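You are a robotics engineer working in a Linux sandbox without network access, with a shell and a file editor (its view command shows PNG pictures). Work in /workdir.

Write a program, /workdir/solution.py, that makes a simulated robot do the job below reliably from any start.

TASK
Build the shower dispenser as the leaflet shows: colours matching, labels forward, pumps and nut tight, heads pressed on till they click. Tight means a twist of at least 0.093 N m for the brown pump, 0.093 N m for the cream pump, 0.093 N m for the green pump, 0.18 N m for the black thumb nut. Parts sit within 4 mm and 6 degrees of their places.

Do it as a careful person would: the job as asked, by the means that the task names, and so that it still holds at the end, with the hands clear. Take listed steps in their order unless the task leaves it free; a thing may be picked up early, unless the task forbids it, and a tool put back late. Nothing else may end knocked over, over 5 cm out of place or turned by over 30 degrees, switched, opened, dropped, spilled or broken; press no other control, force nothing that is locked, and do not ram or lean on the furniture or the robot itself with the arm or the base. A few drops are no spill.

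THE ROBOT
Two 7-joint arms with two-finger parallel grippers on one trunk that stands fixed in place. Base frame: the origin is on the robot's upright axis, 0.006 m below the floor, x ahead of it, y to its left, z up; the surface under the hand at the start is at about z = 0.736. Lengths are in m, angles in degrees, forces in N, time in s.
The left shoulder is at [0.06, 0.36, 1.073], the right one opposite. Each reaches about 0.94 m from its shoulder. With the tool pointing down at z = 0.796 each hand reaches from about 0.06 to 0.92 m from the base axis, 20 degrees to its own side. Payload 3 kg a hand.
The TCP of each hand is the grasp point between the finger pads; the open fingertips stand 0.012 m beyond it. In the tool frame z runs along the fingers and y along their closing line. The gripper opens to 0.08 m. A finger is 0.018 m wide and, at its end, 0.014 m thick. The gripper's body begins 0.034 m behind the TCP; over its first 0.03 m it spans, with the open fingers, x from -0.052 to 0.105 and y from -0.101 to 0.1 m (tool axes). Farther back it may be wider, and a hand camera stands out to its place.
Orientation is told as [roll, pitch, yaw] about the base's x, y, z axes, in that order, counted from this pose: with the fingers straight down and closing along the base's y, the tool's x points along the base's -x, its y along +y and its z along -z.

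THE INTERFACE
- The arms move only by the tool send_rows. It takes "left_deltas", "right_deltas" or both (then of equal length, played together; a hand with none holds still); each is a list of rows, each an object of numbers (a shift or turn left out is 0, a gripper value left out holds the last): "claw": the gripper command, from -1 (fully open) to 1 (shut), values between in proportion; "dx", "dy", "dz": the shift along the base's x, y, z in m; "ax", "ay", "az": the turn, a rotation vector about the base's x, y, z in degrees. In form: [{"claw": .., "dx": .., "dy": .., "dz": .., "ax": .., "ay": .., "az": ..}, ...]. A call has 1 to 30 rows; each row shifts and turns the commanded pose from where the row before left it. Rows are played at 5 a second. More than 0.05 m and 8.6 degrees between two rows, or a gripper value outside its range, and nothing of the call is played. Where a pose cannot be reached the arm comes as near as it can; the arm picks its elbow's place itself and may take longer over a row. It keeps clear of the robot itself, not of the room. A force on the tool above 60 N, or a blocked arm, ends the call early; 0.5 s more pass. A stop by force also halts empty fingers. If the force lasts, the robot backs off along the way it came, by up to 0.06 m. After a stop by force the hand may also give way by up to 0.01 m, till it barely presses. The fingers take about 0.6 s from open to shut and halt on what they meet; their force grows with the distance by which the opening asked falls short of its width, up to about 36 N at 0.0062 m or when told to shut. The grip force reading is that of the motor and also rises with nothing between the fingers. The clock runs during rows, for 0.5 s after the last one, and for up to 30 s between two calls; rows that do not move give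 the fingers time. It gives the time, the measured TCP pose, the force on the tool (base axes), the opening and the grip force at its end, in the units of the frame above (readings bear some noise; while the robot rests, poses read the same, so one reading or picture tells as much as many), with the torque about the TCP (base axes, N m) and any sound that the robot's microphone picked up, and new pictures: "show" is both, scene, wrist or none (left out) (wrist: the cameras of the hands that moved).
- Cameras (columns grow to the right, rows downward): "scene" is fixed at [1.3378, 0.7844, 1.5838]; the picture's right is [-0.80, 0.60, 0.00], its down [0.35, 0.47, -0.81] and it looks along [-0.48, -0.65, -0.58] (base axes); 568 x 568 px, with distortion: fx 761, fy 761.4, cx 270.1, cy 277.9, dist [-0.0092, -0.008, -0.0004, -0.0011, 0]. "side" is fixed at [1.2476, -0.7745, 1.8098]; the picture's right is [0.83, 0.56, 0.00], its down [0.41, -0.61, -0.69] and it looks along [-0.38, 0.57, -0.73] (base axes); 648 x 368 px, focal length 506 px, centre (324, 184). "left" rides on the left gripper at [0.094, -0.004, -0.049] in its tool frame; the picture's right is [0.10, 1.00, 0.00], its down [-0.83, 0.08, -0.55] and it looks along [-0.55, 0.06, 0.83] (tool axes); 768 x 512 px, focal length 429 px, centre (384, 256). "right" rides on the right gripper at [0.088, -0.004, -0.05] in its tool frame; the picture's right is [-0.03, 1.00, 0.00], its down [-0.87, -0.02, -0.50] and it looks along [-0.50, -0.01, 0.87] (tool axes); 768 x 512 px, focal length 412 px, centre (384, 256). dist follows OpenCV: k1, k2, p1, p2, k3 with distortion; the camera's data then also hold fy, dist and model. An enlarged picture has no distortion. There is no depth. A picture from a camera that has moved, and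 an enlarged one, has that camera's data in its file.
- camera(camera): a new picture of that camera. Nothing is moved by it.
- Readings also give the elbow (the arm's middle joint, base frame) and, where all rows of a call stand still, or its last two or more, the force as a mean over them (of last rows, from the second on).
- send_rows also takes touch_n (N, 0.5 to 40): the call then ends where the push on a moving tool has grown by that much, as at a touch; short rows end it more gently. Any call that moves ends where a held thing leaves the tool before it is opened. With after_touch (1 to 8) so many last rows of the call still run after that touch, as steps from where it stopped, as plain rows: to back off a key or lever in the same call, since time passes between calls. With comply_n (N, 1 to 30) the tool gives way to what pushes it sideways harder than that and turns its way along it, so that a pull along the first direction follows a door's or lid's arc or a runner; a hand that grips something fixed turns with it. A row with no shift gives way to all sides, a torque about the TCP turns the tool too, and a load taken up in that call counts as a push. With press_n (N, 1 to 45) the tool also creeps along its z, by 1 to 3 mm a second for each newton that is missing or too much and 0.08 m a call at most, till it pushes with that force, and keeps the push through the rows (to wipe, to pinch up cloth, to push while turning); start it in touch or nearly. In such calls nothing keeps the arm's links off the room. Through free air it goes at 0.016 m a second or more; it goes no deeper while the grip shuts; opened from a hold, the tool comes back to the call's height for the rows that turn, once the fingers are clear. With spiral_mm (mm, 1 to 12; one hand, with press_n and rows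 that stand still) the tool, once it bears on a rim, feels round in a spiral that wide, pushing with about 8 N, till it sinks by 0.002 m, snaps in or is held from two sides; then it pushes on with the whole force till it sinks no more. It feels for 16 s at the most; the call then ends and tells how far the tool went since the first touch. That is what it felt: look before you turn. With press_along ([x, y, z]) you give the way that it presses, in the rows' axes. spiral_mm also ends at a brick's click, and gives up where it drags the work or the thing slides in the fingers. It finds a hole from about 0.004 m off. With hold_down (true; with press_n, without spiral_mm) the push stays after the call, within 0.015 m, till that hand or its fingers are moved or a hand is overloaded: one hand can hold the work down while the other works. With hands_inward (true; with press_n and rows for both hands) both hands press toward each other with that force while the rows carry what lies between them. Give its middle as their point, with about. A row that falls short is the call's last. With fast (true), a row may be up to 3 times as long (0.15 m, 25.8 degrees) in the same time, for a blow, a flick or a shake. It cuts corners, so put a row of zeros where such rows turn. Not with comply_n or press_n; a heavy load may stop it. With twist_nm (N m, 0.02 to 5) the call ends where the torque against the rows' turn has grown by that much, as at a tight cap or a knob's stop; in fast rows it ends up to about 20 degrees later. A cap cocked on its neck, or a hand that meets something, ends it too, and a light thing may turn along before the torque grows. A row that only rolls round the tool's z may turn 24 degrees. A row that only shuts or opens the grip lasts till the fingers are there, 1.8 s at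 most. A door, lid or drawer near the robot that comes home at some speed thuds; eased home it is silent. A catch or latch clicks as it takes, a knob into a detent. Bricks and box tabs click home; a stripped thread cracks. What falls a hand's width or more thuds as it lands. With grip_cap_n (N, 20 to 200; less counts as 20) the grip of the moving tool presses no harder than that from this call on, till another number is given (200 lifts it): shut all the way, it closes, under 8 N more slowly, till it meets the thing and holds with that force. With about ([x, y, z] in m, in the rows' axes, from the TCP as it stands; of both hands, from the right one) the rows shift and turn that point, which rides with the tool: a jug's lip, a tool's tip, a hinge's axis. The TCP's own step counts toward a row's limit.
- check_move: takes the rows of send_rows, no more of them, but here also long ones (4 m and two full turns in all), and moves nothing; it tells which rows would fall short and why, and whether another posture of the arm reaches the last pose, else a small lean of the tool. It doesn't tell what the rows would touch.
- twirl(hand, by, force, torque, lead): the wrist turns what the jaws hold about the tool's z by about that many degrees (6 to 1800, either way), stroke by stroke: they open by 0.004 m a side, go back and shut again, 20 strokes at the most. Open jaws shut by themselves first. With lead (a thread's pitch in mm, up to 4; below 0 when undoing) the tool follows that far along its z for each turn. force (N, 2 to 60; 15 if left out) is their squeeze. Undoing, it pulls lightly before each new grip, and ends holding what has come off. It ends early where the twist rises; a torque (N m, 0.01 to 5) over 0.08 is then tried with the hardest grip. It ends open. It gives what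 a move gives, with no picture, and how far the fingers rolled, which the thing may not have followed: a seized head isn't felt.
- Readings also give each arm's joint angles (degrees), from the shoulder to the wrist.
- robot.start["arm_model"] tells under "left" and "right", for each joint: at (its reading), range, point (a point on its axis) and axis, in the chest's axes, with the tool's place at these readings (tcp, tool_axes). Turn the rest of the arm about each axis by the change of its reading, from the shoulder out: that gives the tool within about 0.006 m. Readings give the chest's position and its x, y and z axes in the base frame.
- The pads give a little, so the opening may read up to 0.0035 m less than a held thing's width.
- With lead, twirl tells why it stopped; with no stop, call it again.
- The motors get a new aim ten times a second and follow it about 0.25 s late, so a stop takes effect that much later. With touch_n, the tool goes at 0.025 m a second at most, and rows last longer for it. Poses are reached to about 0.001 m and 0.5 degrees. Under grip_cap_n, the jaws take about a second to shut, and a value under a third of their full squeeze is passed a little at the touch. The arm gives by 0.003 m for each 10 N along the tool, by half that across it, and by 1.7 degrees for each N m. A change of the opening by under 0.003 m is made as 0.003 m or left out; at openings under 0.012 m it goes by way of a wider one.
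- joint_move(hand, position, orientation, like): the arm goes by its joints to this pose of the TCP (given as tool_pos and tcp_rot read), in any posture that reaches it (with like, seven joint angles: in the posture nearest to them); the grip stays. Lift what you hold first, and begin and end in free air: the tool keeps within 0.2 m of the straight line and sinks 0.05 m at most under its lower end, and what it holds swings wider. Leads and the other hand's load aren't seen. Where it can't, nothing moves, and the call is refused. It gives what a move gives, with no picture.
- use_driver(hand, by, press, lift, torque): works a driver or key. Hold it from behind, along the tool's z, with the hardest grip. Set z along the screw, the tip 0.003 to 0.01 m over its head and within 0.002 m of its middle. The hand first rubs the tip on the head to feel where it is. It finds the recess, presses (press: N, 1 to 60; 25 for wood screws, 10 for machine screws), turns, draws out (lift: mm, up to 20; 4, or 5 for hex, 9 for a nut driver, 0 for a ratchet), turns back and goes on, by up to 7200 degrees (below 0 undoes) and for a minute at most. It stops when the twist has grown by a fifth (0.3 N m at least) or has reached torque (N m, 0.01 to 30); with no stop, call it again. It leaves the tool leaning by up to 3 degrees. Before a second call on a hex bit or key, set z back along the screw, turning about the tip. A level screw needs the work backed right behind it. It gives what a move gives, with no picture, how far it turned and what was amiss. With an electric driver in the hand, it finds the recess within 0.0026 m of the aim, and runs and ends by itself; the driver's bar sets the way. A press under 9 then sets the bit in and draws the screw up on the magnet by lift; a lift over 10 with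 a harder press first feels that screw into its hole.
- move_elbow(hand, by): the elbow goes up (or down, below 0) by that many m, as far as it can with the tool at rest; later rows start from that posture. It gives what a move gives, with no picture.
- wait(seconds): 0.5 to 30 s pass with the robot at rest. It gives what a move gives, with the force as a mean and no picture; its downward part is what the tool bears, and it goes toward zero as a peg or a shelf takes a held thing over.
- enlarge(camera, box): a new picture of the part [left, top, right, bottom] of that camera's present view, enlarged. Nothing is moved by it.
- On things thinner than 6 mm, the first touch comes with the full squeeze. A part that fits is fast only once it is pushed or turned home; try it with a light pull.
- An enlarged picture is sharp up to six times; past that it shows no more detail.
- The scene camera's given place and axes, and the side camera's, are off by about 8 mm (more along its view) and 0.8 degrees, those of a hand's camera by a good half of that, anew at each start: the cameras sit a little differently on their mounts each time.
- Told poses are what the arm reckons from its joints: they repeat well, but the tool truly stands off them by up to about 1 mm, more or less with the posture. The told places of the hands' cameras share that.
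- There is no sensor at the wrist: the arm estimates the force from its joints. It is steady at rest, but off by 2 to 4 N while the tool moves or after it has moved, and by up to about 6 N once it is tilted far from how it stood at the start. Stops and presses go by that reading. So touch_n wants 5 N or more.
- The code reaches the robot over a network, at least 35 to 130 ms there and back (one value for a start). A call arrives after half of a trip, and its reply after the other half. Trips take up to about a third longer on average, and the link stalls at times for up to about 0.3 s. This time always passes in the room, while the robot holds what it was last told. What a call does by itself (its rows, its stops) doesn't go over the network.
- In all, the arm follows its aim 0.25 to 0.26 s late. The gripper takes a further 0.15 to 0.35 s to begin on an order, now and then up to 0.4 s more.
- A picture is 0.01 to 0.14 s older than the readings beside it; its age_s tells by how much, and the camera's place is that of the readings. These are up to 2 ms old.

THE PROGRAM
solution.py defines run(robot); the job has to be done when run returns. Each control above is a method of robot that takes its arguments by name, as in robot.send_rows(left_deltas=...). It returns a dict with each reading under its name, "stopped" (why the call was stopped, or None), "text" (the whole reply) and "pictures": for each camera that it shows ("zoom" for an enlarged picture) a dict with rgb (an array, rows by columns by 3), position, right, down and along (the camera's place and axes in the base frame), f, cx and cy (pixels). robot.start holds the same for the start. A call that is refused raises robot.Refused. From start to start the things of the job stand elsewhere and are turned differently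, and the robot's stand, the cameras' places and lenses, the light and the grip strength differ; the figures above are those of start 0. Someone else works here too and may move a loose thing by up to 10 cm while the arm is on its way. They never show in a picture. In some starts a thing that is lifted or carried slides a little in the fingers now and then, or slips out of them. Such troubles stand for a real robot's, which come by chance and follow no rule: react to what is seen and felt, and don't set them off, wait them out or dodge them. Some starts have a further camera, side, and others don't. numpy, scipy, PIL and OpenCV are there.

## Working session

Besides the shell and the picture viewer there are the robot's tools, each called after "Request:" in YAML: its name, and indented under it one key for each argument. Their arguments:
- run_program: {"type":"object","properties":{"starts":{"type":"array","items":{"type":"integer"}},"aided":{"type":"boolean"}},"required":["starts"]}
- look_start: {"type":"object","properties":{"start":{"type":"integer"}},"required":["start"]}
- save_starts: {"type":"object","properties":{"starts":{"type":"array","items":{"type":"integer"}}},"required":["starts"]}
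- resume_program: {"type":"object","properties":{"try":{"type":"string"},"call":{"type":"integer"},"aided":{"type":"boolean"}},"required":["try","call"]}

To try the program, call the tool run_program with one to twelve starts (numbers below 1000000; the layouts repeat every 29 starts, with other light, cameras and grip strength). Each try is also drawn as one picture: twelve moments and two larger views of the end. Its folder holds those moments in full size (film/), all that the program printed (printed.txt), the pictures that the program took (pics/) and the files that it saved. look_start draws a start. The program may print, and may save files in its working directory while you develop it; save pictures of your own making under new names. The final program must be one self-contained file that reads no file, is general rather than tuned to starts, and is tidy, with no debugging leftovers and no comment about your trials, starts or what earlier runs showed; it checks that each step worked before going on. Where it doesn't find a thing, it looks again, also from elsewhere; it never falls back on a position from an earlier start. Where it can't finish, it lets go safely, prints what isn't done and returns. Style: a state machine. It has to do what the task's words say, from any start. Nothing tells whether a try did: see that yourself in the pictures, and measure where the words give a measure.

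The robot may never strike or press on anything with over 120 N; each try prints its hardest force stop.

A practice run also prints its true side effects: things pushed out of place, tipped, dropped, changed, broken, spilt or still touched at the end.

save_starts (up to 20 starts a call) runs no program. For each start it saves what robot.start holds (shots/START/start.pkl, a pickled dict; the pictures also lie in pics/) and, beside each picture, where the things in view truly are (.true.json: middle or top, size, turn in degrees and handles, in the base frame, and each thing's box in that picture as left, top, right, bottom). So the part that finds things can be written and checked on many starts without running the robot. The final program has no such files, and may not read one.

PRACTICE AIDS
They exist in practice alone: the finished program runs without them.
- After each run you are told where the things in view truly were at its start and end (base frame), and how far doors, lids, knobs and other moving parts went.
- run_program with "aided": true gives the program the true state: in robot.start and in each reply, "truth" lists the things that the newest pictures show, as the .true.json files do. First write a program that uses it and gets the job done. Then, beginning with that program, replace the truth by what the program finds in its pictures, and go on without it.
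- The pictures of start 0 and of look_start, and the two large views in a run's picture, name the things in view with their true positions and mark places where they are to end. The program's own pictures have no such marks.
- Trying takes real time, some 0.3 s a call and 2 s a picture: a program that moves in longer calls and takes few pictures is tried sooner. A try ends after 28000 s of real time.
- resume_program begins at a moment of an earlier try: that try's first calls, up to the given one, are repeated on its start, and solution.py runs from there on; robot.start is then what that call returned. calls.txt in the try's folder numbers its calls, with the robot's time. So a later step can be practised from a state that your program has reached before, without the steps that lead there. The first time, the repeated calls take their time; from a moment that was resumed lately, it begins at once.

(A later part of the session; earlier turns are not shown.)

```bash
cd /workdir; cat src/e_arm.py
```

```text
from d_scene import *
# ---------------------------------------------------------------- the arms

TOOL_DOWN = np.diag([-1.0, 1.0, -1.0])
WIDEST, EMPTY = 0.08, 0.8 * MM
SLIDING_ONLY = 9  # the cost of a grip that is not trusted to bear the part


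class Trouble(Exception):
    """A step did not work out; the state machine decides how to go on."""


def balls(radius, xs, ys, zs):
    centres = box(xs, ys, zs)
    return np.c_[centres, np.full(len(centres), radius)] * MM


# Balls (x, y, z, radius) that fill one finger, counted from its pad, and the gripper's body, in tool axes.
FINGER = np.vstack([balls(3, (-6.3, 0, 6.3), (3, 7.3, 11.7), (9.3, 3, -3)), balls(7, (-4, 4), [17.3], [-28])]
                   + [balls(4.5, (-5.5, 0, 5.5), [y], [z]) for y, z in ((12, -9), (15.5, -15), (19, -21))])
PALM = np.vstack([balls(10, (-9, 9), np.linspace(-89, 89, 15), [-44]), balls(22, [0], np.linspace(-80, 80, 11), [-60]),
                  balls(28, [0], np.linspace(-76, 76, 7), (-84, -106)), balls(9, [-44], (-9, 9), (-56, -67, -78)),
                  balls(7, (-10.5, 10.5), (-94.5, 94.5), (-42, -54)), balls(25, [100], [0], [-68])]
                 + [balls(11, [x], [0], [z]) for x, z in ((38, -92), (53, -86), (68, -80))])
WRIST = np.vstack([balls(47, [0], [0], (-145, -170, -195, -220)), balls(25, (-15, 15), (-78, -50, 50, 78), [-137]),
                   balls(20, (-26, 26), (-15, 15), [-128])])


def pads(width):
    return [(FINGER + [0, width / 2, 0, 0]) * [1, side, 1, 1] for side in (-1, 1)]


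def tool_room(tools, widths, obstacles, least=-2 * MM):
    """The gap between the gripper, at each of these poses, and the obstacles; exact down to least."""
    room = np.full(len(tools), Obstacles.FAR)
    groups = [(PALM, 0, 1.5 * MM), (FINGER, 1, 0), (FINGER * [1, -1, 1, 1], -1, 0), (WRIST, 0, 4 * MM)]
    for group, side, allowance in groups:
        hopeful = room > least
        places = (tools @ shift(np.multiply.outer(widths, side * Y / 2)))[hopeful]
        room[hopeful] = np.minimum(room[hopeful], obstacles.gaps(apply(places, group[:, :3]), group[:, 3] + allowance))
    return room


class Chain:
    """The kinematics of one arm, for many postures at once."""

    def __init__(self, model, chest):
        self.at = np.radians(model["at"])
        self.low, self.high = np.radians(model["range"]).T
        self.points, self.axes = apply(chest, model["point"]), unit(model["axis"]) @ chest[:3, :3].T
        self.tool = chest @ pose(Rotation.from_matrix(np.transpose(model["tool_axes"])).as_matrix(), model["tcp"])
        self.twists = np.zeros((7, 4, 4))
        self.twists[:, :3, :3] = np.cross(np.eye(3), self.axes[:, None])
        self.twists[:, :3, 3] = np.cross(self.points, self.axes)
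        self.squares = self.twists @ self.twists
        self.rest = np.radians([0, 20, 0, 95, 0, 70, -45])
        shoulder, upper, elbow, wrist = self.points[1:5]
        forearm = self.axes[4] * np.sign(self.axes[4] @ (wrist - elbow))
        limbs = [(1, shoulder + k * (upper - shoulder), 0.08 - 0.03 * k) for k in (0, 0.25, 0.5, 0.75)]
        limbs += [(3, elbow + k * self.axes[3], 0.057) for k in (-0.06, -0.02, 0.02, 0.06)]
        limbs += [(3, wrist - k * forearm, 0.06) for k in (0.33, 0.28, 0.23)]
        limbs += [(joint, (elbow + end) / 2, 0.057)
                  for joint, end in ((2, upper + 0.25 * (shoulder - upper)), (3, wrist - 0.3 * forearm))]
        inward = -np.sign(shoulder[1]) * self.axes[5]
        limbs += [(4, wrist + k * inward, 0.052) for k in (-0.012, 0.022, 0.056, 0.09)]
        limbs += [(4, wrist - back * forearm + k * inward, 0.045)
                  for back, k in ((0.185, 0.035), (0.15, 0.062), (0.11, 0.08), (0.06, 0.088))]
        self.limb_joints, self.limb_centres, self.limb_radii = (np.array(column) for column in zip(*limbs))

    def links(self, postures):
        change = (np.atleast_2d(postures) - self.at)[..., None, None]
        links = np.eye(4) + np.sin(change) * self.twists + (1 - np.cos(change)) * self.squares
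        for joint in range(1, 7):
            links[:, joint] = links[:, joint - 1] @ links[:, joint]
        return links

    def forward(self, postures):
        return self.links(postures)[:, -1] @ self.tool

    def limbs(self, postures):
        links = self.links(postures)[:, self.limb_joints]
        return (links[..., :3, :3] @ self.limb_centres[..., None])[..., 0] + links[..., :3, 3]

    def jacobian(self, postures):
        links = self.links(postures)
        tools = links[:, -1] @ self.tool
        axes = np.einsum("njab,jb->nja", links[..., :3, :3], self.axes)
        points = np.einsum("njab,jb->nja", links[..., :3, :3], self.points) + links[..., :3, 3]
        return tools, np.concatenate([np.cross(axes, tools[:, None, :3, 3] - points), axes], 2).transpose(0, 2, 1)

    def solve(self, goals, postures, rounds=12, liking=None):
        """Postures near the given ones (drawn towards liking) for these tool poses, and which are reached."""
        postures = np.array(np.broadcast_to(postures, (len(goals), 7)))
        for k in range(rounds):
            tools, jacobian = self.jacobian(postures)
            error = difference(tools, goals)[..., None]
            drift = np.zeros_like(postures)
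            if liking is not None and k < rounds - 6:
                drift = (liking - postures) * [0, 0.2, 0.4, 0.1, 0.25, 0.1, 0]
                drift += 0.8 * (np.clip(postures, self.low + 0.4, self.high - 0.4) - postures)
            elif np.abs(error).max(initial=0) < 1e-4:
                break
            back = jacobian.transpose(0, 2, 1)
            step = drift + (back @ np.linalg.solve(jacobian @ back + 4e-4 * np.eye(6),
                                                   error - jacobian @ drift[..., None]))[..., 0]
            step *= 0.5 / np.maximum(np.abs(step).max(1, keepdims=True), 0.5)
            postures = np.clip(postures + step, self.low + 0.06, self.high - 0.06)
        return postures, norm(error[..., 0]) < 1e-3

    def postures_for(self, goals, swivel=0.0):
        """A natural posture for each tool pose, with the elbow swung out by about swivel radians."""
        seeds = np.tile(self.rest, (len(goals), 1))
        wrists = goals[:, :3, 3] - 0.2 * goals[:, :3, 2] - self.points[0]
        seeds[:, 0] = np.radians(heading(wrists)) * self.axes[0, 2] - 0.8 * swivel
        seeds[:, 2] = swivel
        tools, jacobian = self.jacobian(seeds)
        local = np.swapaxes(tools[:, :3, :3], 1, 2) @ goals[:, :3, :3]
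        roll = np.arctan2(local[:, 1, 0] - local[:, 0, 1], local[:, 0, 0] + local[:, 1, 1])
        seeds[:, 6] += roll * (jacobian[:, 3:, 6] * tools[:, :3, 2]).sum(1)
        return self.solve(goals, seeds, 22, seeds)

    def strain(self, postures):
        """How awkward postures are: 0 for easy ones, above 1 near a joint's stop or a singularity."""
        postures = np.atleast_2d(postures)
        jacobian = self.jacobian(postures)[1] * np.array([1, 1, 1, 0.4, 0.4, 0.4])[:, None]
        agility = np.sqrt(np.abs(np.linalg.eigvalsh(jacobian @ jacobian.transpose(0, 2, 1))[:, 0]))
        spare = np.minimum(postures - self.low, self.high - postures).min(1)
        stretched = np.clip((0.75 - postures[:, 3]) / 0.17, 0, None)
        return (0.025 / (agility + 1e-6)) ** 2 + (0.1 / np.maximum(spare, 1e-3)) ** 2 + stretched ** 2


class Router:
    """Finds postures through which an arm gets to a target posture with a margin to spare."""

    LEVERS, STRIDE = np.array([0.8, 0.8, 0.7, 0.6, 0.3, 0.3, 0.15]), 0.18

    def __init__(self, hand, target, obstacles, margin):
        self.hand, self.chain, self.obstacles, self.margin = hand, hand.chain, obstacles, margin
        self.ends, self.random = np.array([hand.posture, target]), hand.scene.random
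        room = hand.room(self.ends, obstacles)
        self.end_room = np.minimum(room - np.clip(0.3 * room, 0.7 * MM, 2 * MM), 0.6 * margin)

    def between(self, a, b, step):
        return np.linspace(a, b, int(np.abs(b - a) @ self.LEVERS / step) + 2)

    def needed(self, postures):
        from_ends = np.abs(postures[:, None] - self.ends).max(2)
        return np.minimum((self.end_room + 2 * self.margin * from_ends).min(1), self.margin)

    def clear(self, a, b):
        way = self.between(a, b, 0.005)
        needed = self.needed(way)
        batches = [slice(k, None, 20) for k in (10, 0, 5, 15)] + [needed < 0.015]
        return all((self.hand.room(way[k], self.obstacles) >= needed[k]).all() for k in batches if len(way[k]))

    def over_the_top(self):
        """The straight way, or else one that leads through raised copies of its ends."""
        (start, target), tools = self.ends, self.chain.forward(self.ends)
        if self.clear(start, target):
            return [start, target]
        for tools[:, 2, 3] in tools[:, 2, 3].max() + np.array([0.0, 0.05, 0.12, 0.2, 0.3]):
            first, second = self.chain.solve(tools, self.ends)[0]
            for stops in ([first], [second], [first, second]):
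                if all(itertools.starmap(self.clear, itertools.pairwise([start, *stops, target]))):
                    return [start, *stops, target]
        return None

    def by_trial(self):
        """A way found by growing a tree of random stops from each end."""
        start, target = self.ends
        trees = [[[start]], [[target]]]
        for attempt in range(240):
            stop = start + self.random.random(7) * (target - start) + self.random.normal(size=7) * 0.3
            stop[1] -= 0.4 * self.random.random()
            stop = np.clip(stop, self.chain.low + 0.2, self.chain.high - 0.2)
            trails, grown = [min(tree, key=lambda trail: norm(trail[-1] - stop)) for tree in trees], attempt % 2
            if stop[3] > 0.6 and self.clear(trails[grown][-1], stop):
                trees[grown].append(trails[grown] + [stop])
                if self.clear(stop, trails[1 - grown][-1]):
                    return trails[0] + [stop] + trails[1][::-1]
        return None

    def lowered(self, stops):
        """The same way for carrying: in short strides, drawn tight, and as low as the obstacles let it be."""
        def cost(trios):
            points = self.chain.forward(trios.reshape(-1, 7))[:, :3, 3].reshape(3, -1, 3)
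            stretch = np.diff(np.concatenate([trios * self.LEVERS, 1.5 * points], -1), axis=0)
            return np.square(stretch).sum((0, 2)) + 0.3 * np.maximum(points[1, :, 2], floor)

        path = np.vstack([stops[0]] + [self.between(a, b, self.STRIDE)[1:] for a, b in itertools.pairwise(stops)])
        floor = self.chain.forward(self.ends)[:, 2, 3].min()
        for attempt in range(12 * (len(path) - 2)):
            k = np.arange(1 + attempt % min(2, len(path) - 2), len(path) - 1, 2)
            tried = path[k] + self.random.random((len(k), 1)) * ((path[k - 1] + path[k + 1]) / 2 - path[k])
            offsets = self.random.normal(-0.5 * Z, size=(len(k), 3)) * self.random.uniform(0, 0.02)
            tried = self.chain.solve(shift(offsets) @ self.chain.forward(tried), tried, 2)[0]
            trios = np.array([path[k - 1], tried, path[k + 1]])
            better = np.flatnonzero((cost(trios) < cost(path[[k - 1, k, k + 1]])) & (self.chain.strain(tried) < 1.2))
            if len(better):
                way = np.linspace(trios[::2, better], tried[better], 7)[1:].reshape(-1, 7)
                spare = self.hand.room(way, self.obstacles) - self.needed(way)
                better = better[spare.reshape(12, -1).min(0) > 2 * MM]
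                path[k[better]] = tried[better]
            k = self.random.choice(k)
            if len(path) > 3 and len(self.between(*path[[k - 1, k + 1]], self.STRIDE)) == 2 \
                    and self.clear(*path[[k - 1, k + 1]]):
                path = np.delete(path, k, 0)
        return list(path)

    def stops(self):
        stops = self.over_the_top() or self.by_trial()
        return self.lowered(stops) if stops and self.hand.load else stops


class Hand:
    """One arm with its gripper and camera."""

    def __init__(self, robot, name, scene):
        start = robot.start
        self.robot, self.name, self.scene, self.other = robot, name, scene, None
        self.chain = Chain(start["arm_model"][name], pose(np.transpose(start["chest axes"]), start["chest position"]))
        self.load = self.hold = self.grip = self.illusion = None
        self.clicked = False
        self.note(start)
        self.haven, self.mount = self.pose, Mount()
        self.lens = inverse(self.pose) @ View(start["pictures"][name]).told
        self.berth = pose(TOOL_DOWN, self.chain.points[0] * [1, 1.65, 1] + [0.33, 0, 0.12])

    # -- calls

    def note(self, reply, aim=None):
        """Takes in the readings of a call. aim is the pose that the arm is told to hold, where that is known."""
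        def read(key):
            return np.array(reply[f"{self.name}_{key}"], float)

        self.pose = pose(Rotation.from_euler("xyz", read("tcp_rot"), degrees=True).as_matrix() @ TOOL_DOWN,
                         read("tool_pos"))
        self.aim = self.pose if aim is None or apart(aim, self.pose, 3 * MM, 2.5) > 1 else aim
        self.posture, self.width = np.radians(read("joint angles")), float(read("gripper_width"))
        self.stopped = reply["stopped"] or ""
        self.clicked |= re.search("heard.*(snap|click)", reply["text"]) is not None
        if self.load:
            self.load.pose = self.pose @ self.hold
            self.check_load()

    def check_load(self):
        """Raises if the load is gone. A load that has come loose may yet be caught by the closing fingers."""
        part = self.load
        if self.width < EMPTY:
            self.load = None
            part.lose()
            raise Trouble(f"the {part.name} slipped out of the fingers")
        if "left the tool" in self.stopped:
            self.jaws(0)
            self.grip = replace(self.grip, costs=SLIDING_ONLY)
            raise Trouble(f"the {part.name} has turned in the fingers")

    def rows(self, step, count, claw=None, **options):
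        """Plays one step, a shift and a rotation vector, cut into so many rows."""
        row = dict(zip(("dx", "dy", "dz", "ax", "ay", "az"), (np.r_[step[:3], np.degrees(step[3:])] / count).tolist()))
        if claw is not None:
            row["claw"] = float(np.clip(claw, -1, 1))
        reply = self.robot.send_rows(**{f"{self.name}_deltas": [row] * count}, **options)
        if reply["stopped"]:
            gone = reply[f"{self.name}_tool_pos"] - self.aim[:3, 3]
            step = step * (gone @ step[:3]) / (step[:3] @ step[:3] + 1e-12)
        unsure = {"press_n", "twist_nm"} & set(options) or "measured" in (reply["stopped"] or "")
        self.note(reply, None if unsure else nudged(self.aim, step))

    def slide(self, goal, pace=0.02, **options):
        """Goes straight to a pose, pace metres a row. Tells whether it went all the way."""
        step, count = difference(self.aim, goal), len(line(self.aim, goal, pace, 7))
        for batch in np.array_split(range(count), (count + 29) // 30):
            self.rows(step * len(batch) / count, len(batch), **options)
            if self.stopped:
                return False
        return True

    def enter(self, goal):
        """Goes gently to a pose among the things. Tells whether it got there, or very nearly."""
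        return self.slide(goal, 0.005, touch_n=7) or apart(self.pose, goal, 2.5 * MM, 3) < 1

    def withdraw(self, way):
        """Goes to free air by these offsets from where the tool is. Tells whether nothing held it back."""
        stops = shift(way) @ self.aim
        self.haven = stops[-1]
        return all(self.slide(stop, touch_n=15) for stop in stops)

    def press_down(self):
        """Pushes down, first gently and then hard, till a click is heard. Tells whether it was."""
        for force in (22, 40):
            if not self.clicked and self.slide(shift(-0.045 * Z) @ self.aim, 0.004, touch_n=force):
                break
        return self.clicked

    def twirl(self, degrees, lead):
        """Runs what is between the fingers down its thread till it gets stiff. Gives the angle that it went."""
        reply = self.robot.twirl(hand=self.name, by=float(degrees), force=20, torque=0.04, lead=lead)
        self.note(reply)
        return reply["fingers rolled"]

    def wring(self, torque, opening):
        """Grips and twists, bearing down so that the work does not turn along. Tells whether the torque was reached."""
        bearing, twist = np.r_[-5 * MM * Z, 0 * Z], np.r_[0 * Z, np.radians(-30) * Z]
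        self.jaws(0)
        self.rows(bearing, 2)
        for _ in range(2):
            self.rows(twist, 30, twist_nm=torque)
            if self.stopped:
                break
        else:
            self.rows(-bearing, 2)
        tight = "torque" in self.stopped
        self.jaws(opening)
        return tight

    def jaws(self, width):
        self.rows(np.zeros(6), 2, claw=1 - 2 * width / WIDEST)

    def take(self, part, grip, hold):
        """Notes that the fingers hold a part, whose pose in tool axes is hold."""
        self.load, self.grip, self.hold, self.clicked, self.illusion = part, grip, hold, False, None

    def sighted(self, eye):
        """Takes in the load's pose as one picture gave it. One picture tells distance poorly, but errs the same way
        each time: the first after a grip mostly shows that error, and later ones how the load has slid."""
        hold = inverse(self.pose) @ self.load.pose
        slip = (hold @ inverse(self.hold))[:3, 3]
        sight = unit(slip - apply(inverse(self.pose), eye))
        spread, error, doubt = ((0.6, 0.6, 1.4), 0, 3) if self.illusion is None else ((1, 1, 1), self.illusion, 1)
        weighted = sight / np.square(spread)
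        self.illusion = (weighted @ slip + error / doubt ** 2) / (weighted @ sight + 1 / doubt ** 2)
        self.hold = shift(-self.illusion * sight) @ hold

    def let_go(self, width):
        self.load = None
        self.jaws(width)

    def swing_to(self, posture, goal=None):
        goal = self.chain.forward(posture)[0] if goal is None else goal
        with warnings.catch_warnings(action="ignore"):
            angles = Rotation.from_matrix(goal[:3, :3] @ TOOL_DOWN).as_euler("xyz", degrees=True)
        self.haven = None
        self.note(self.robot.joint_move(hand=self.name, position=goal[:3, 3].tolist(), orientation=angles.tolist(),
                                        like=np.degrees(posture).tolist()), goal)
        if self.stopped:
            raise Trouble(f"the {self.name} arm was stopped: {self.stopped}")
        self.haven = self.aim

    def picture(self):
        picture = self.robot.camera(camera=self.name)["pictures"][self.name]
        return self.scene.balance(View(picture, self.mount, self.pose, self.width))

    # -- room

    def bulk(self, postures):
        """Balls that fill the whole arm at these postures: their centres and radii."""
        tool = np.vstack([WRIST[:4], balls(50, [0], (-65, 0, 65), [-80]), balls(35, [90], [0], [-72]),
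                          balls(35, [0], (-35, 35), [-15])])
        centres = np.concatenate([self.chain.limbs(postures), apply(self.chain.forward(postures), tool[:, :3])], 1)
        return centres, np.r_[self.chain.limb_radii, tool[:, 3]]

    def limb_room(self, postures, obstacles):
        return obstacles.gaps(self.chain.limbs(postures)[:, 2:], self.chain.limb_radii[2:] + 3 * MM)

    def room(self, postures, obstacles):
        """The gap that the arm and its load leave to the obstacles and to the other arm."""
        tools = self.chain.forward(postures)
        room = np.minimum(tool_room(tools, self.width, obstacles), self.limb_room(postures, obstacles))
        if self.load:
            room = np.minimum(room, obstacles.gaps(apply(tools @ self.hold, self.load.shape.rough_skin), 0.0))
        (mine, radii), (theirs, others) = self.bulk(postures), self.other.bulk(self.other.posture)
        between = norm(mine[:, :, None] - theirs[0]) - radii[:, None] - others
        return np.minimum(room, between.min((1, 2)) - 0.1)

    def near(self, tools):
        """Which tool poses put the wrist within the arm's length, and not in front of the other shoulder."""
        wrists = tools[:, :3, 3] - 0.207 * tools[:, :3, 2]
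        return (norm(wrists - self.chain.points[0]) < 0.81) & (norm(wrists - self.other.chain.points[0]) > 0.38)

    def reach(self, tools, obstacles):
        """For each tool pose, a posture whose limbs are clear, and its cost: infinite where there is none."""
        postures, costs = np.tile(self.chain.rest, (len(tools), 1)), np.full(len(tools), np.inf)
        hopeful = self.near(tools)
        cramped = np.zeros(len(tools), bool)
        for swivel in (0.0, -0.9, 0.9, -0.45, 0.45, -1.6, 1.6):
            todo = np.flatnonzero((hopeful if abs(swivel) in (0, 0.9) else cramped) & (costs > 0.7))
            if len(todo):
                found, reached = self.chain.postures_for(tools[todo], swivel)
                strain, room = self.chain.strain(found), self.limb_room(found, obstacles)
                cost = strain + 0.1 * abs(swivel) + 0.05 * found[:, 4] ** 2 + 2.5 * (1 - room / Obstacles.FAR) ** 2
                cramped[todo] |= reached & (room < Obstacles.FAR)
                better = reached & (strain < 1.2) & (room > 3 * MM) & (cost < costs[todo])
                postures[todo[better]], costs[todo[better]] = found[better], cost[better]
        return postures, costs

    def reach_along(self, tools, ways, obstacles):
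        """Like reach(), where the arm must also go each of these ways. Gives the postures at the first way's end."""
        postures, costs = self.reach(tools, obstacles)
        able, ends = np.flatnonzero(np.isfinite(costs)), postures.copy()
        for way in ways[::-1] if len(able) else ():
            moved = postures[able]
            for offset in along(np.broadcast_to(way, (len(tools),) + way.shape[-2:])[able], 0.04)[1:]:
                moved, reached = self.chain.solve(shift(offset) @ tools[able], moved)
                easy = reached & (self.chain.strain(moved) < 1.5) & (self.limb_room(moved, obstacles) > 3 * MM)
                costs[able[~easy]] = np.inf
            ends[able] = moved
        return ends, costs

    # -- travel

    def swing(self, start, end, goal=None):
        """Goes from one posture to another, in legs that are short and nearly straight."""
        path = self.chain.forward(np.linspace(start, end, 9))[:, :3, 3]
        bulge, change = path - np.linspace(path[0], path[-1], 9), np.abs(end - start)
        if (change < [0.8, 0.8, 0.8, 0.8, 1.0, 1.0, 2.5]).all() and norm(bulge).max() < 0.1 and bulge[:, 2].min() > -0.03:
            try:
                return self.swing_to(end, goal)
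            except self.robot.Refused:
                if change.max() < 0.2:
                    raise
        self.swing(start, (start + end) / 2)
        return self.swing((start + end) / 2, end, goal)

    def travel(self, target, goal=None):
        """Takes the arm through free air to a posture, whose tool pose is goal."""
        if goal is not self.berth and not self.other.load:
            self.other.park()
        obstacles = self.scene.obstacles(without=[self.load])
        routers = (Router(self, target, obstacles, margin) for margin in (0.022, 0.016, 0.01, 0.006))
        stops = next(filter(None, map(Router.stops, routers)), None)
        if not stops:
            raise Trouble(f"the {self.name} arm finds no clear way")
        for start, end in itertools.pairwise(stops):
            self.swing(start, end, goal if end is stops[-1] else None)

    def choose(self, tools, costs, margin=0.015):
        """The best of these tool poses to go to: its whole cost, its posture and the pose; or None."""
        obstacles = self.scene.obstacles(without=[self.load])
        keep = np.flatnonzero(np.isfinite(costs) & self.near(tools))
        keep = keep[np.argsort(costs[keep])[:400]]
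        keep = keep[tool_room(tools[keep], self.width, obstacles) > margin]
        postures, strain = self.reach(tools[keep], obstacles)
        total = costs[keep] + strain + 0.12 * np.abs(postures - self.posture).max(1, initial=0)
        if not np.isfinite(total).any():
            return None
        return total.min(), postures[total.argmin()], tools[keep[total.argmin()]]

    def aims(self, eyes, target):
        """Tool poses that point the camera from each eye at the target, rolled in twelve ways, and their costs."""
        cameras = frame(target - np.atleast_2d(eyes), [0.6, 0.79, 0.1], eyes)[:, None] @ turn(Z, np.arange(0, 360, 30))
        tools = cameras @ inverse(self.lens @ self.mount.pose)
        lean = angle(tools[..., :3, 2], -Z)
        return tools, np.where(lean < 75, (lean / 70) ** 2, np.inf)

    @property
    def parked(self):
        return norm(self.pose[:3, 3] - self.berth[:3, 3]) < 0.02

    def park(self):
        """Takes the arm up and to its own side, out of the other's way."""
        if not self.parked:
            self.travel(self.chain.postures_for(self.berth[None])[0][0], self.berth)
```

```bash
cd /workdir; cat src/d_scene.py
```

```text
from c_vision import *
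# ---------------------------------------------------------------- the scene

class Obstacles:
    """Points to keep clear of, above a ground whose height is given by a function."""

    FAR = 0.025

    def __init__(self, points, ground=lambda points: -1):
        self.points, self.ground = points, ground
        self.tree = cKDTree(points, balanced_tree=False, compact_nodes=False)

    def close_by(self):
        """The same obstacles, quicker to ask since gaps are told only up to a few millimetres."""
        other = copy.copy(self)
        other.FAR = 6 * MM
        return other

    def gaps(self, centres, radii):
        """The least gap that each group of balls leaves."""
        distance = self.tree.query(centres, distance_upper_bound=np.max(radii) + self.FAR, eps=0.02)[0]
        return (np.minimum(distance, centres[..., 2] - self.ground(centres)) - radii).min(-1, initial=self.FAR)


class Part(Body):
    """A loose part of the kit. Its pose is None while it is not known where it is."""

    def __init__(self, kind, colour, shape):
        super().__init__(shape)
        self.kind, self.colour, self.name = kind, colour, f"{colour} {kind}"
        self.round, self.faced = kind in ("pump", "nut"), kind != "bottle"
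        self.handled = self.fastened = self.done = self.sought = False
        self.tries, self.last_seen, self.hope = 0, None, None
        self.clarity = 0.45 if self.name == "green head" else 0.62
        self.core = (shape.solids[0].min(0) + shape.solids[0].max(0)) / 2

    @property
    def centre(self):
        return apply(self.pose, self.core)

    def lose(self):
        self.last_seen, self.pose = self.centre, None

    def lies(self):
        """The orientations in which the part can rest, as poses that put its core at the origin."""
        side = turn(X, 90)
        ways = {"bottle": [(np.eye(4), 90, 10), (side, 360, 10), (turn(X, 55), 360, 15)],
                "pump": [(side, 360, 6), (turn(X, 79), 360, 6), (np.eye(4), 1, 1)],
                "plate": [(np.eye(4), 360, 4), (turn(X, 171), 360, 4)],
                "nut": [(np.eye(4), 1, 1), (side, 180, 20)],
                "head": [(way, 360, 15) for way in [*turn(X, [0, -25, 25, 180]), *side @ turn(Z, [-76, 76])]]}
        turns = [turn(Z, np.arange(0, span, step)) @ way for way, span, step in ways[self.kind]]
        return np.concatenate(turns) @ shift(-self.core)


class Scene:
    """What is known about the things on the table."""

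    def __init__(self):
        self.fixture = self.holder = self.leaflet = self.basket = None
        self.parts, self.order = {}, COLOURS
        self.random, self.mishaps, self.eased = np.random.default_rng(0), [], []

    @property
    def furniture(self):
        return [body for body in (self.fixture, self.holder, self.leaflet, self.basket) if body]

    def furnish(self, fixture, scale):
        self.fixture = Body(Shape(*bench_pieces(), scale, spacing=4, grain=3), fixture.pose)
        self.holder = Body(Shape(*holder_pieces(), scale, spacing=3, grain=3), fixture.pose)
        self.unit = scale * MM
        self.table = fixture.pose @ shift(-Z * BOARD_DEPTH * self.unit)
        for kind, make in PART_SHAPES.items():
            shape = make(scale)
            for colour in {"plate": ["steel"], "nut": ["black"]}.get(kind, COLOURS):
                self.parts[kind, colour] = Part(kind, colour, shape)

    def at(self, millimetres):
        """Points of the fixture."""
        return apply(self.fixture.pose, np.asarray(millimetres) * self.unit)

    def seat(self, part):
        """The pose of a part in the finished dispenser."""
        if part.kind in ("plate", "nut"):
            point = {"plate": [0, POCKETS[1, 1], POST[2]], "nut": POST + Z * PLATE}[part.kind]
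        else:
            point = POCKETS[self.order.index(part.colour)] + Z * SEAT_HEIGHTS[part.kind]
        return self.holder.pose @ shift(np.array(point) * self.unit)

    def misfit(self, part):
        """How far a part is beside its seat and above it, in millimetres, and by how many degrees it is turned."""
        local = inverse(self.seat(part)) @ part.pose
        point = (POST[1] - POCKETS[1, 1]) * Y * (part.kind == "plate")
        offset = apply(local, point * self.unit) / self.unit - point
        return norm(offset[:2]), offset[2], max(tilt(local), 0 if part.round else abs(heading(local[:3, 0])))

    def bodies(self, without=()):
        return [body for body in (*self.furniture, *self.parts.values()) if body.pose is not None and body not in without]

    def loose(self):
        return [part for part in self.parts.values() if part.pose is not None and not part.done]

    def supposing(self, places):
        """A copy of the scene in which some parts have these other places, or none."""
        other = copy.copy(self)
        other.parts = {key: copy.copy(part) if part in places else part for key, part in self.parts.items()}
        for part, place in places.items():
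            other.parts[part.kind, part.colour].pose = place
        return other

    def holds(self, point):
        """Whether a point lies over the holder or a hole of the rack."""
        over_holder = (np.abs(apply(inverse(self.holder.pose), point)[:2]) < np.array([95, 45]) * self.unit).all()
        return over_holder or norm(self.at(RACK_HOLES) - point).min() < 0.015

    def dread(self, tools):
        """A cost for tool poses like those at which something has gone wrong; infinite where that was more than once."""
        count = sum(np.exp(-apart(tools, mishap, 0.03, 25) ** 2) for mishap in self.mishaps if tools.size)
        return np.where(count > 1.4, np.inf, 1.2 * count)

    def ground(self, points, overhang=0):
        """The height of the board, for points up to so many millimetres beyond its edge, or else of the table."""
        if self.fixture is None:
            return TABLE_HEIGHT + 0.29
        x, y = np.moveaxis((points - self.fixture.pose[:3, 3]) @ self.fixture.pose[:3, :2] / self.unit, -1, 0)
        inside = (np.abs(x) < BOARD_X[1] + overhang) & (y > BOARD_Y[0] - overhang) & (y < BOARD_Y[1] + overhang)
        return np.where(inside, self.fixture.pose[2, 3], self.table[2, 3])

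    def obstacles(self, without=()):
        skins = [apply(body.pose, body.shape.skin) for body in self.bodies(without)]
        return Obstacles(np.vstack(skins + [np.zeros((1, 3))]), self.ground)

    def clearance(self, points, without=(), most=0.015):
        """The least gap from each group of points to the bodies; below zero where it sinks into one."""
        return np.min([body.clearances(points, most).min(-1) for body in self.bodies(without)], axis=0)

    def balance(self, view):
        if self.fixture is None:
            return view
        board = self.at(box(np.linspace(*BOARD_X, 90), np.linspace(*BOARD_Y, 36), [2]))
        wood = self.at(box(np.linspace(-400, 400, 60), (-260, -230, -200, -185, 125, 140, 155), [2 - BOARD_DEPTH]))
        view.balance(*(spots[view.sees(spots, self.bodies())] for spots in (board, wood)))
        return view

    # -- finding parts

    def tint(self, colour, points, views, others, doubt=0.1):
        """How surely each point shows this colour in all views that see it."""
        total = count = 0
        for view in views:
            seen = view.sees(points, others)
            total, count = total + seen * np.sqrt(view.shows(colour, points)), count + seen
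        return (total / (count + doubt)) ** 2

    def seeds(self, part, views, near, radius):
        """Places where the part may rest, since its colour stands out just above them; the likeliest first."""
        size, height = {"bottle": (0.02, 0.024), "plate": (0.04, 0.004)}.get(part.kind, (0.01, 0.012))
        step, others = size / 2.5, self.bodies([part])
        span = np.arange(-radius, radius, step)
        cells = box(span, span, [0]) + near
        cells[:, 2] = self.ground(cells, 45 * (part.kind == "plate"))
        tint = np.zeros(len(cells))
        local = np.abs(apply(inverse(self.table), cells)[:, :2]) / [0.42, 0.26]
        remoteness = np.clip(local.max(1), 1, None)
        close = (local < [1.6, 1.35]).all(1)
        tint[close] = self.tint(part.colour, cells[close] + height * Z, views, others, 1.0)
        tint = tint.reshape(len(span), -1)
        blob = ndimage.gaussian_filter(tint, 1.3) - 0.9 * ndimage.gaussian_filter(tint, 5)
        peaks = np.flatnonzero((blob == ndimage.maximum_filter(blob, 7)) & (blob > 0.025))
        seeds = list(cells[peaks[np.argsort(-blob.ravel()[peaks] / remoteness[peaks] ** 3)]])
        perches = list(self.at(RACK_HOLES + Z * TUBE_END)) * (part.kind == "pump")
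        if part.handled:
            tops = thinned(self.obstacles([part, self.leaflet, self.basket]).points, 0.006)
            tops = tops[(tops[:, 2] > self.ground(tops) + 0.01) & (norm((tops - near)[:, :2]) < radius)]
            tint = self.tint(part.colour, tops + height * Z, views, others, 1.0)
            perches += list(thinned(tops[np.argsort(-tint)[:min(30, (tint > 0.15).sum())]], 0.03)[:3])
        return seeds[:1] + perches + seeds[1:24]

    def lift(self, part):
        """How far the part is above the ground."""
        corners = apply(part.pose, part.shape.corners)
        return np.percentile(corners[:, 2] - self.ground(corners), 3)

    def sunk(self, part, place, depth):
        """Whether a part at this place would be that deep in the furniture or in what is already built."""
        if part.kind == "bottle" and self.holds(place[:3, 3]):
            return False
        return self.clearance(apply(place, part.shape.solids[0]), [part] + self.loose()) < -depth

    def credit(self, part, views):
        """How well the views bear out the part's outline and colour at its pose."""
        if self.lift(part) < -5 * MM or self.sunk(part, part.pose, 4.5 * MM):
            return 0
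        others, solid = self.bodies([part]), part.shape.solids[0]
        inner = apply(part.pose, part.core + 0.6 * (solid - part.core)[::len(solid) // 40 + 1])
        sights = np.array([view.sees(inner, others) for view in views])
        seen, lone = sights.any(0), sights.any(1).sum() < min(2, len(views))
        tint = self.tint(part.colour, inner[seen], views, others).mean() if seen.any() else 0
        return agreement(part, views, others) * min(1 - 0.25 * lone, 0.4 + 1.5 * tint, 0.6 + seen.mean())

    def bore_shows(self, head, views):
        """Whether the upper end of a head is dark in its middle, as its underside is."""
        end = (HEAD + 0.5 if tilt(head.pose) < 90 else -0.5)
        points = apply(head.pose, np.vstack([ring(1, end, sides=8), ring(7, end, sides=8)]) * self.unit)
        lights = [view.hues(points)[0] for view in views if view.sees(points, self.bodies(), 0).all()]
        return sum(np.median(light[8:]) - light[:8].mean() - 0.2 for light in lights) > 0

    def seems_flipped(self, part, views):
        """Whether a head or the nut, whose outlines hardly tell it, lies the other way up than supposed."""
        upward = part.pose[2, 2]
        if part.kind == "head" and abs(upward) > 0.7:
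            return self.bore_shows(part, views) == (upward > 0)
        return part.kind == "nut" and abs(upward) > 0.95 and 2.8 * MM < -upward * self.lift(part) < 7 * MM

    def refine(self, part, guess, views):
        """Fits the part from a close guess. Gives its credit and its pose."""
        part.pose, others = guess, self.bodies([part])
        fit(part, views, (4, 2.5, 1.5), others)
        if self.seems_flipped(part, views):
            part.pose = part.pose @ about(part.core, turn(Y, 180))
            fit(part, views, (4, 2.5, 1.5), others)
        return self.credit(part, views), part.pose

    def settle(self, part, guess, views):
        """Like refine(), from a rough guess."""
        for blur in (4 * MM, 3 * MM):
            spins = self.random.normal(size=(60, 3)) * 2.2 * blur / part.shape.radius * (np.arange(60) > 0)[:, None]
            poses = about(apply(guess, part.core), pose(Rotation.from_rotvec(spins).as_matrix())) @ guess
            guess = likeliest(part.shape, poses, box(*[np.arange(-2, 3) * 0.7 * blur] * 3), views,
                              self.bodies([part]), blur)
        return self.refine(part, guess, views)

    def guesses(self, part, seed, views):
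        """The three best poses for a part that rests near the seed, each with its score."""
        lies, found = part.lies(), []
        blur, count = {"bottle": (4.5 * MM, 7), "plate": (5 * MM, 14)}.get(part.kind, (3 * MM, 4))
        moves = box(*[np.arange(-count, count + 1) * blur] * 2, [0])
        poses = shift(seed - np.outer(apply(lies, part.shape.corners)[..., 2].min(1), Z)) @ lies
        scores = likeness(part.shape, poses, moves, views, self.bodies([part]), blur)
        for _ in range(3):
            which, move = np.unravel_index(scores.argmax(), scores.shape)
            found.append((scores[which, move], shift(moves[move]) @ poses[which]))
            scores[norm(difference(poses, poses[which])[:, 3:]) < 0.7] = 0
        return [(score, place) for score, place in found if not self.sunk(part, place, 0.01)]

    def find(self, part, views):
        """Seeks a part: round where it should be, or else all over the table. Tells whether it was found."""
        before, found = part.pose, [(0.7 * part.clarity, None)]
        seeds = self.seeds(part, views, *((self.fixture.middle, 0.65) if before is None else (part.centre, 0.15)))
        if before is not None:
            credit, place = self.refine(part, before, views)
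            found.append((credit + 0.04, place))
        if part.handled and found[-1][0] < part.clarity:
            found += [self.refine(part, shift(rise * MM * Z) @ self.seat(part), views) for rise in (0, 5, 10)]
        for first in range(0, len(seeds), 4):
            guesses = [guess for seed in seeds[first:first + 4] for guess in self.guesses(part, seed, views)]
            guesses.sort(key=lambda guess: -guess[0])
            found += [self.settle(part, guess, views) for score, guess in guesses[:4]
                      if score > max(0.8 * guesses[0][0], 0.2)]
            if max(credit for credit, _ in found) > part.clarity:
                break
        part.pose = max(found, key=lambda item: item[0])[1]
        if before is not None:
            part.last_seen = apply(before, part.core)
        if part.kind == "bottle":
            self.keep_face(part, before)
        if part.pose is not None and part.kind != "pump" and abs(self.lift(part)) < 3 * MM \
                and np.radians(tilt(part.pose)) * part.shape.radius < 3 * MM:
            part.pose = about(part.centre, swing(part.pose[:3, 2], Z)) @ part.pose
            part.pose = shift(-Z * self.lift(part)) @ part.pose
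        return part.pose is not None

    def follow(self, body, views, riders=()):
        """The step by which a body that slides on the table, with its riders, has moved from where it should be."""
        def tried(start, reaches, freedom, doubt):
            body.move(difference(before, start), riders)
            fit(body, views, reaches, others, freedom, riders=riders)
            found = agreement(body, views, others) - doubt, body.pose
            body.move(difference(body.pose, before), riders)
            return found

        others, before = self.bodies([body]), body.pose
        places = [(max(agreement(body, views, others), 0.4), before), tried(before, (4, 2.5, 1.5), NUDGED, 0)]
        if places[-1][0] < 0.55 and any(view.sees(apply(before, body.shape.points)).mean() > 0.3 for view in views):
            places.append(tried(before, (25, 15, 8, 4, 2), LEVEL, 0.15))
            if places[-1][0] < 0.55 and body is self.holder:
                places.append(tried(self.scan(body, views, self.bodies([body, *riders])), (10, 6, 4, 2), LEVEL, 0.15))
        return difference(before, max(places, key=lambda item: item[0])[1])

    @staticmethod
    def scan(body, views, others):
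        """A rough pose for a body that has been moved by up to a hand's width."""
        turns, found = about(body.middle, turn(Z, np.arange(-40, 41, 5))) @ body.pose, []
        moves = box(*[np.arange(-3, 4) * 6 * MM] * 2, [0])
        for offset in box(*[np.arange(-2, 3) * 42 * MM] * 2, [0]):
            scores = likeness(body.shape, shift(offset) @ turns, moves, views, others, 4 * MM)
            which, move = np.unravel_index(scores.argmax(), scores.shape)
            found.append((scores.max(), shift(offset + moves[move]) @ turns[which]))
        return max(found, key=lambda item: item[0])[1]

    def riders(self, body):
        """What stands on a piece of furniture and goes along when that slides."""
        built = [part for part in self.parts.values() if part.done]
        if body is not self.fixture:
            return built if body is self.holder else []
        lying = [part for part in self.loose() if self.lift(part) < 0.01]
        return [self.holder] + built + [part for part in lying if self.ground(part.centre) > self.table[2, 3]]

    def track(self, views):
        """Follows the board and the holder, which slide when they are pushed."""
        self.fixture.move(self.follow(self.fixture, views), self.riders(self.fixture))
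        self.holder.move(self.follow(self.holder, views, self.riders(self.holder)), self.riders(self.holder))

    def opening(self, part):
        """A point just over the neck, stem or stud that takes a part."""
        if part.kind in ("plate", "nut"):
            return apply(self.holder.pose, np.r_[POST[:2], STUD_TOP + 2] * self.unit)
        height = MOUTH if part.kind == "pump" else SEAT_HEIGHTS["pump"] + STEM_TOP
        return apply(self.seat(self.parts["bottle", part.colour]), (height + 3) * Z * self.unit)

    def sight_seat(self, part, views):
        """The seat of a part in the hand, shifted to where the views show the neck, stem or stud that takes it."""
        scene = self.supposing({part: None})
        scene.track(views)
        if part.kind == "bottle":
            return self.seat(part)
        taker = self.parts.get(({"pump": "bottle", "head": "pump"}.get(part.kind), part.colour))
        mate = Body(taker.shape, self.seat(taker)) if taker else Body(stud_shape(self.unit / MM), self.holder.pose)
        before = mate.middle
        fit(mate, views, (3, 2, 1, 0.6), scene.bodies([taker or self.holder]), SHIFTED)
        return shift((mate.middle - before) * [1, 1, 0]) @ self.seat(part)

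    def review(self, views, subject):
        """Follows whatever else has moved, among the things that these views of a subject show well."""
        self.track(views)
        for part in (part for part in self.loose() if part is not subject):
            skin, others = apply(part.pose, part.shape.skin[::20]), self.bodies([part])
            in_view = all(view.sees(skin, others).mean() > 0.7 for view in views)
            if in_view and self.credit(part, views) < 0.6 * part.clarity:
                self.find(part, views)

    # -- print and colours

    def read_order(self, views):
        """Which colour goes into which pocket, by the tags on the holder's front."""
        tags = [apply(self.holder.pose, box(x + np.linspace(-20, 20, 9), [TAG_Y], (16, 31)) * self.unit)
                for x in POCKETS[:, 0]]
        tints = {colour: [self.tint(colour, tag, views, self.bodies()).mean() for tag in tags] for colour in COLOURS}
        self.order = max(itertools.permutations(COLOURS),
                         key=lambda order: sum(tints[colour][k] for k, colour in enumerate(order)))

    @staticmethod
    def keep_face(bottle, before):
        """A bottle's label is still known to be on the same face only if the bottle is much where it was."""
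        bottle.faced &= before is not None and bottle.pose is not None
        if bottle.faced:
            ways = bottle.pose @ turn(Z, SQUARE)
            changes = apart(ways, before, 0.015, 23)
            bottle.pose, bottle.faced = ways[changes.argmin()], bool(changes.min() < 1)

    def read_label(self, bottle, views):
        """Turns a bottle's frame to where its label is. Gives the normals of the faces that are still in doubt."""
        faces, strengths = bottle.pose @ turn(Z, SQUARE), np.full(4, np.nan)
        heights = np.add.outer(LABEL_ROWS, np.add.outer((-1.5, 0, 1.5), (-0.7, 0, 0.7)))
        patch = box(np.arange(-13, 13, 0.5), [-BOTTLE_HALF], heights.ravel()) * self.unit
        for (k, face), view in itertools.product(enumerate(faces), views):
            points = apply(face, patch)
            if angle(view.eye - points.mean(0), -face[:3, 1]) < 68 and view.sees(points[::37], self.bodies([bottle])).all():
                light = view.hues(points)[0].reshape(-1, *heights.shape).mean((0, 3))
                below, name, above = light * (-4 if bottle.colour == "cream" else 1)
                strengths[k] = np.fmax(strengths[k], (name - np.maximum(below, above)).max())
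        unseen = np.isnan(strengths)
        if (strengths > 0.1).any() or unseen.sum() <= 1:
            bottle.pose, bottle.faced = faces[np.where(unseen, 0.1, strengths).argmax()], True
        elif not unseen[0]:
            bottle.faced = False
        return -faces[unseen & (not bottle.faced), :3, 1]
```

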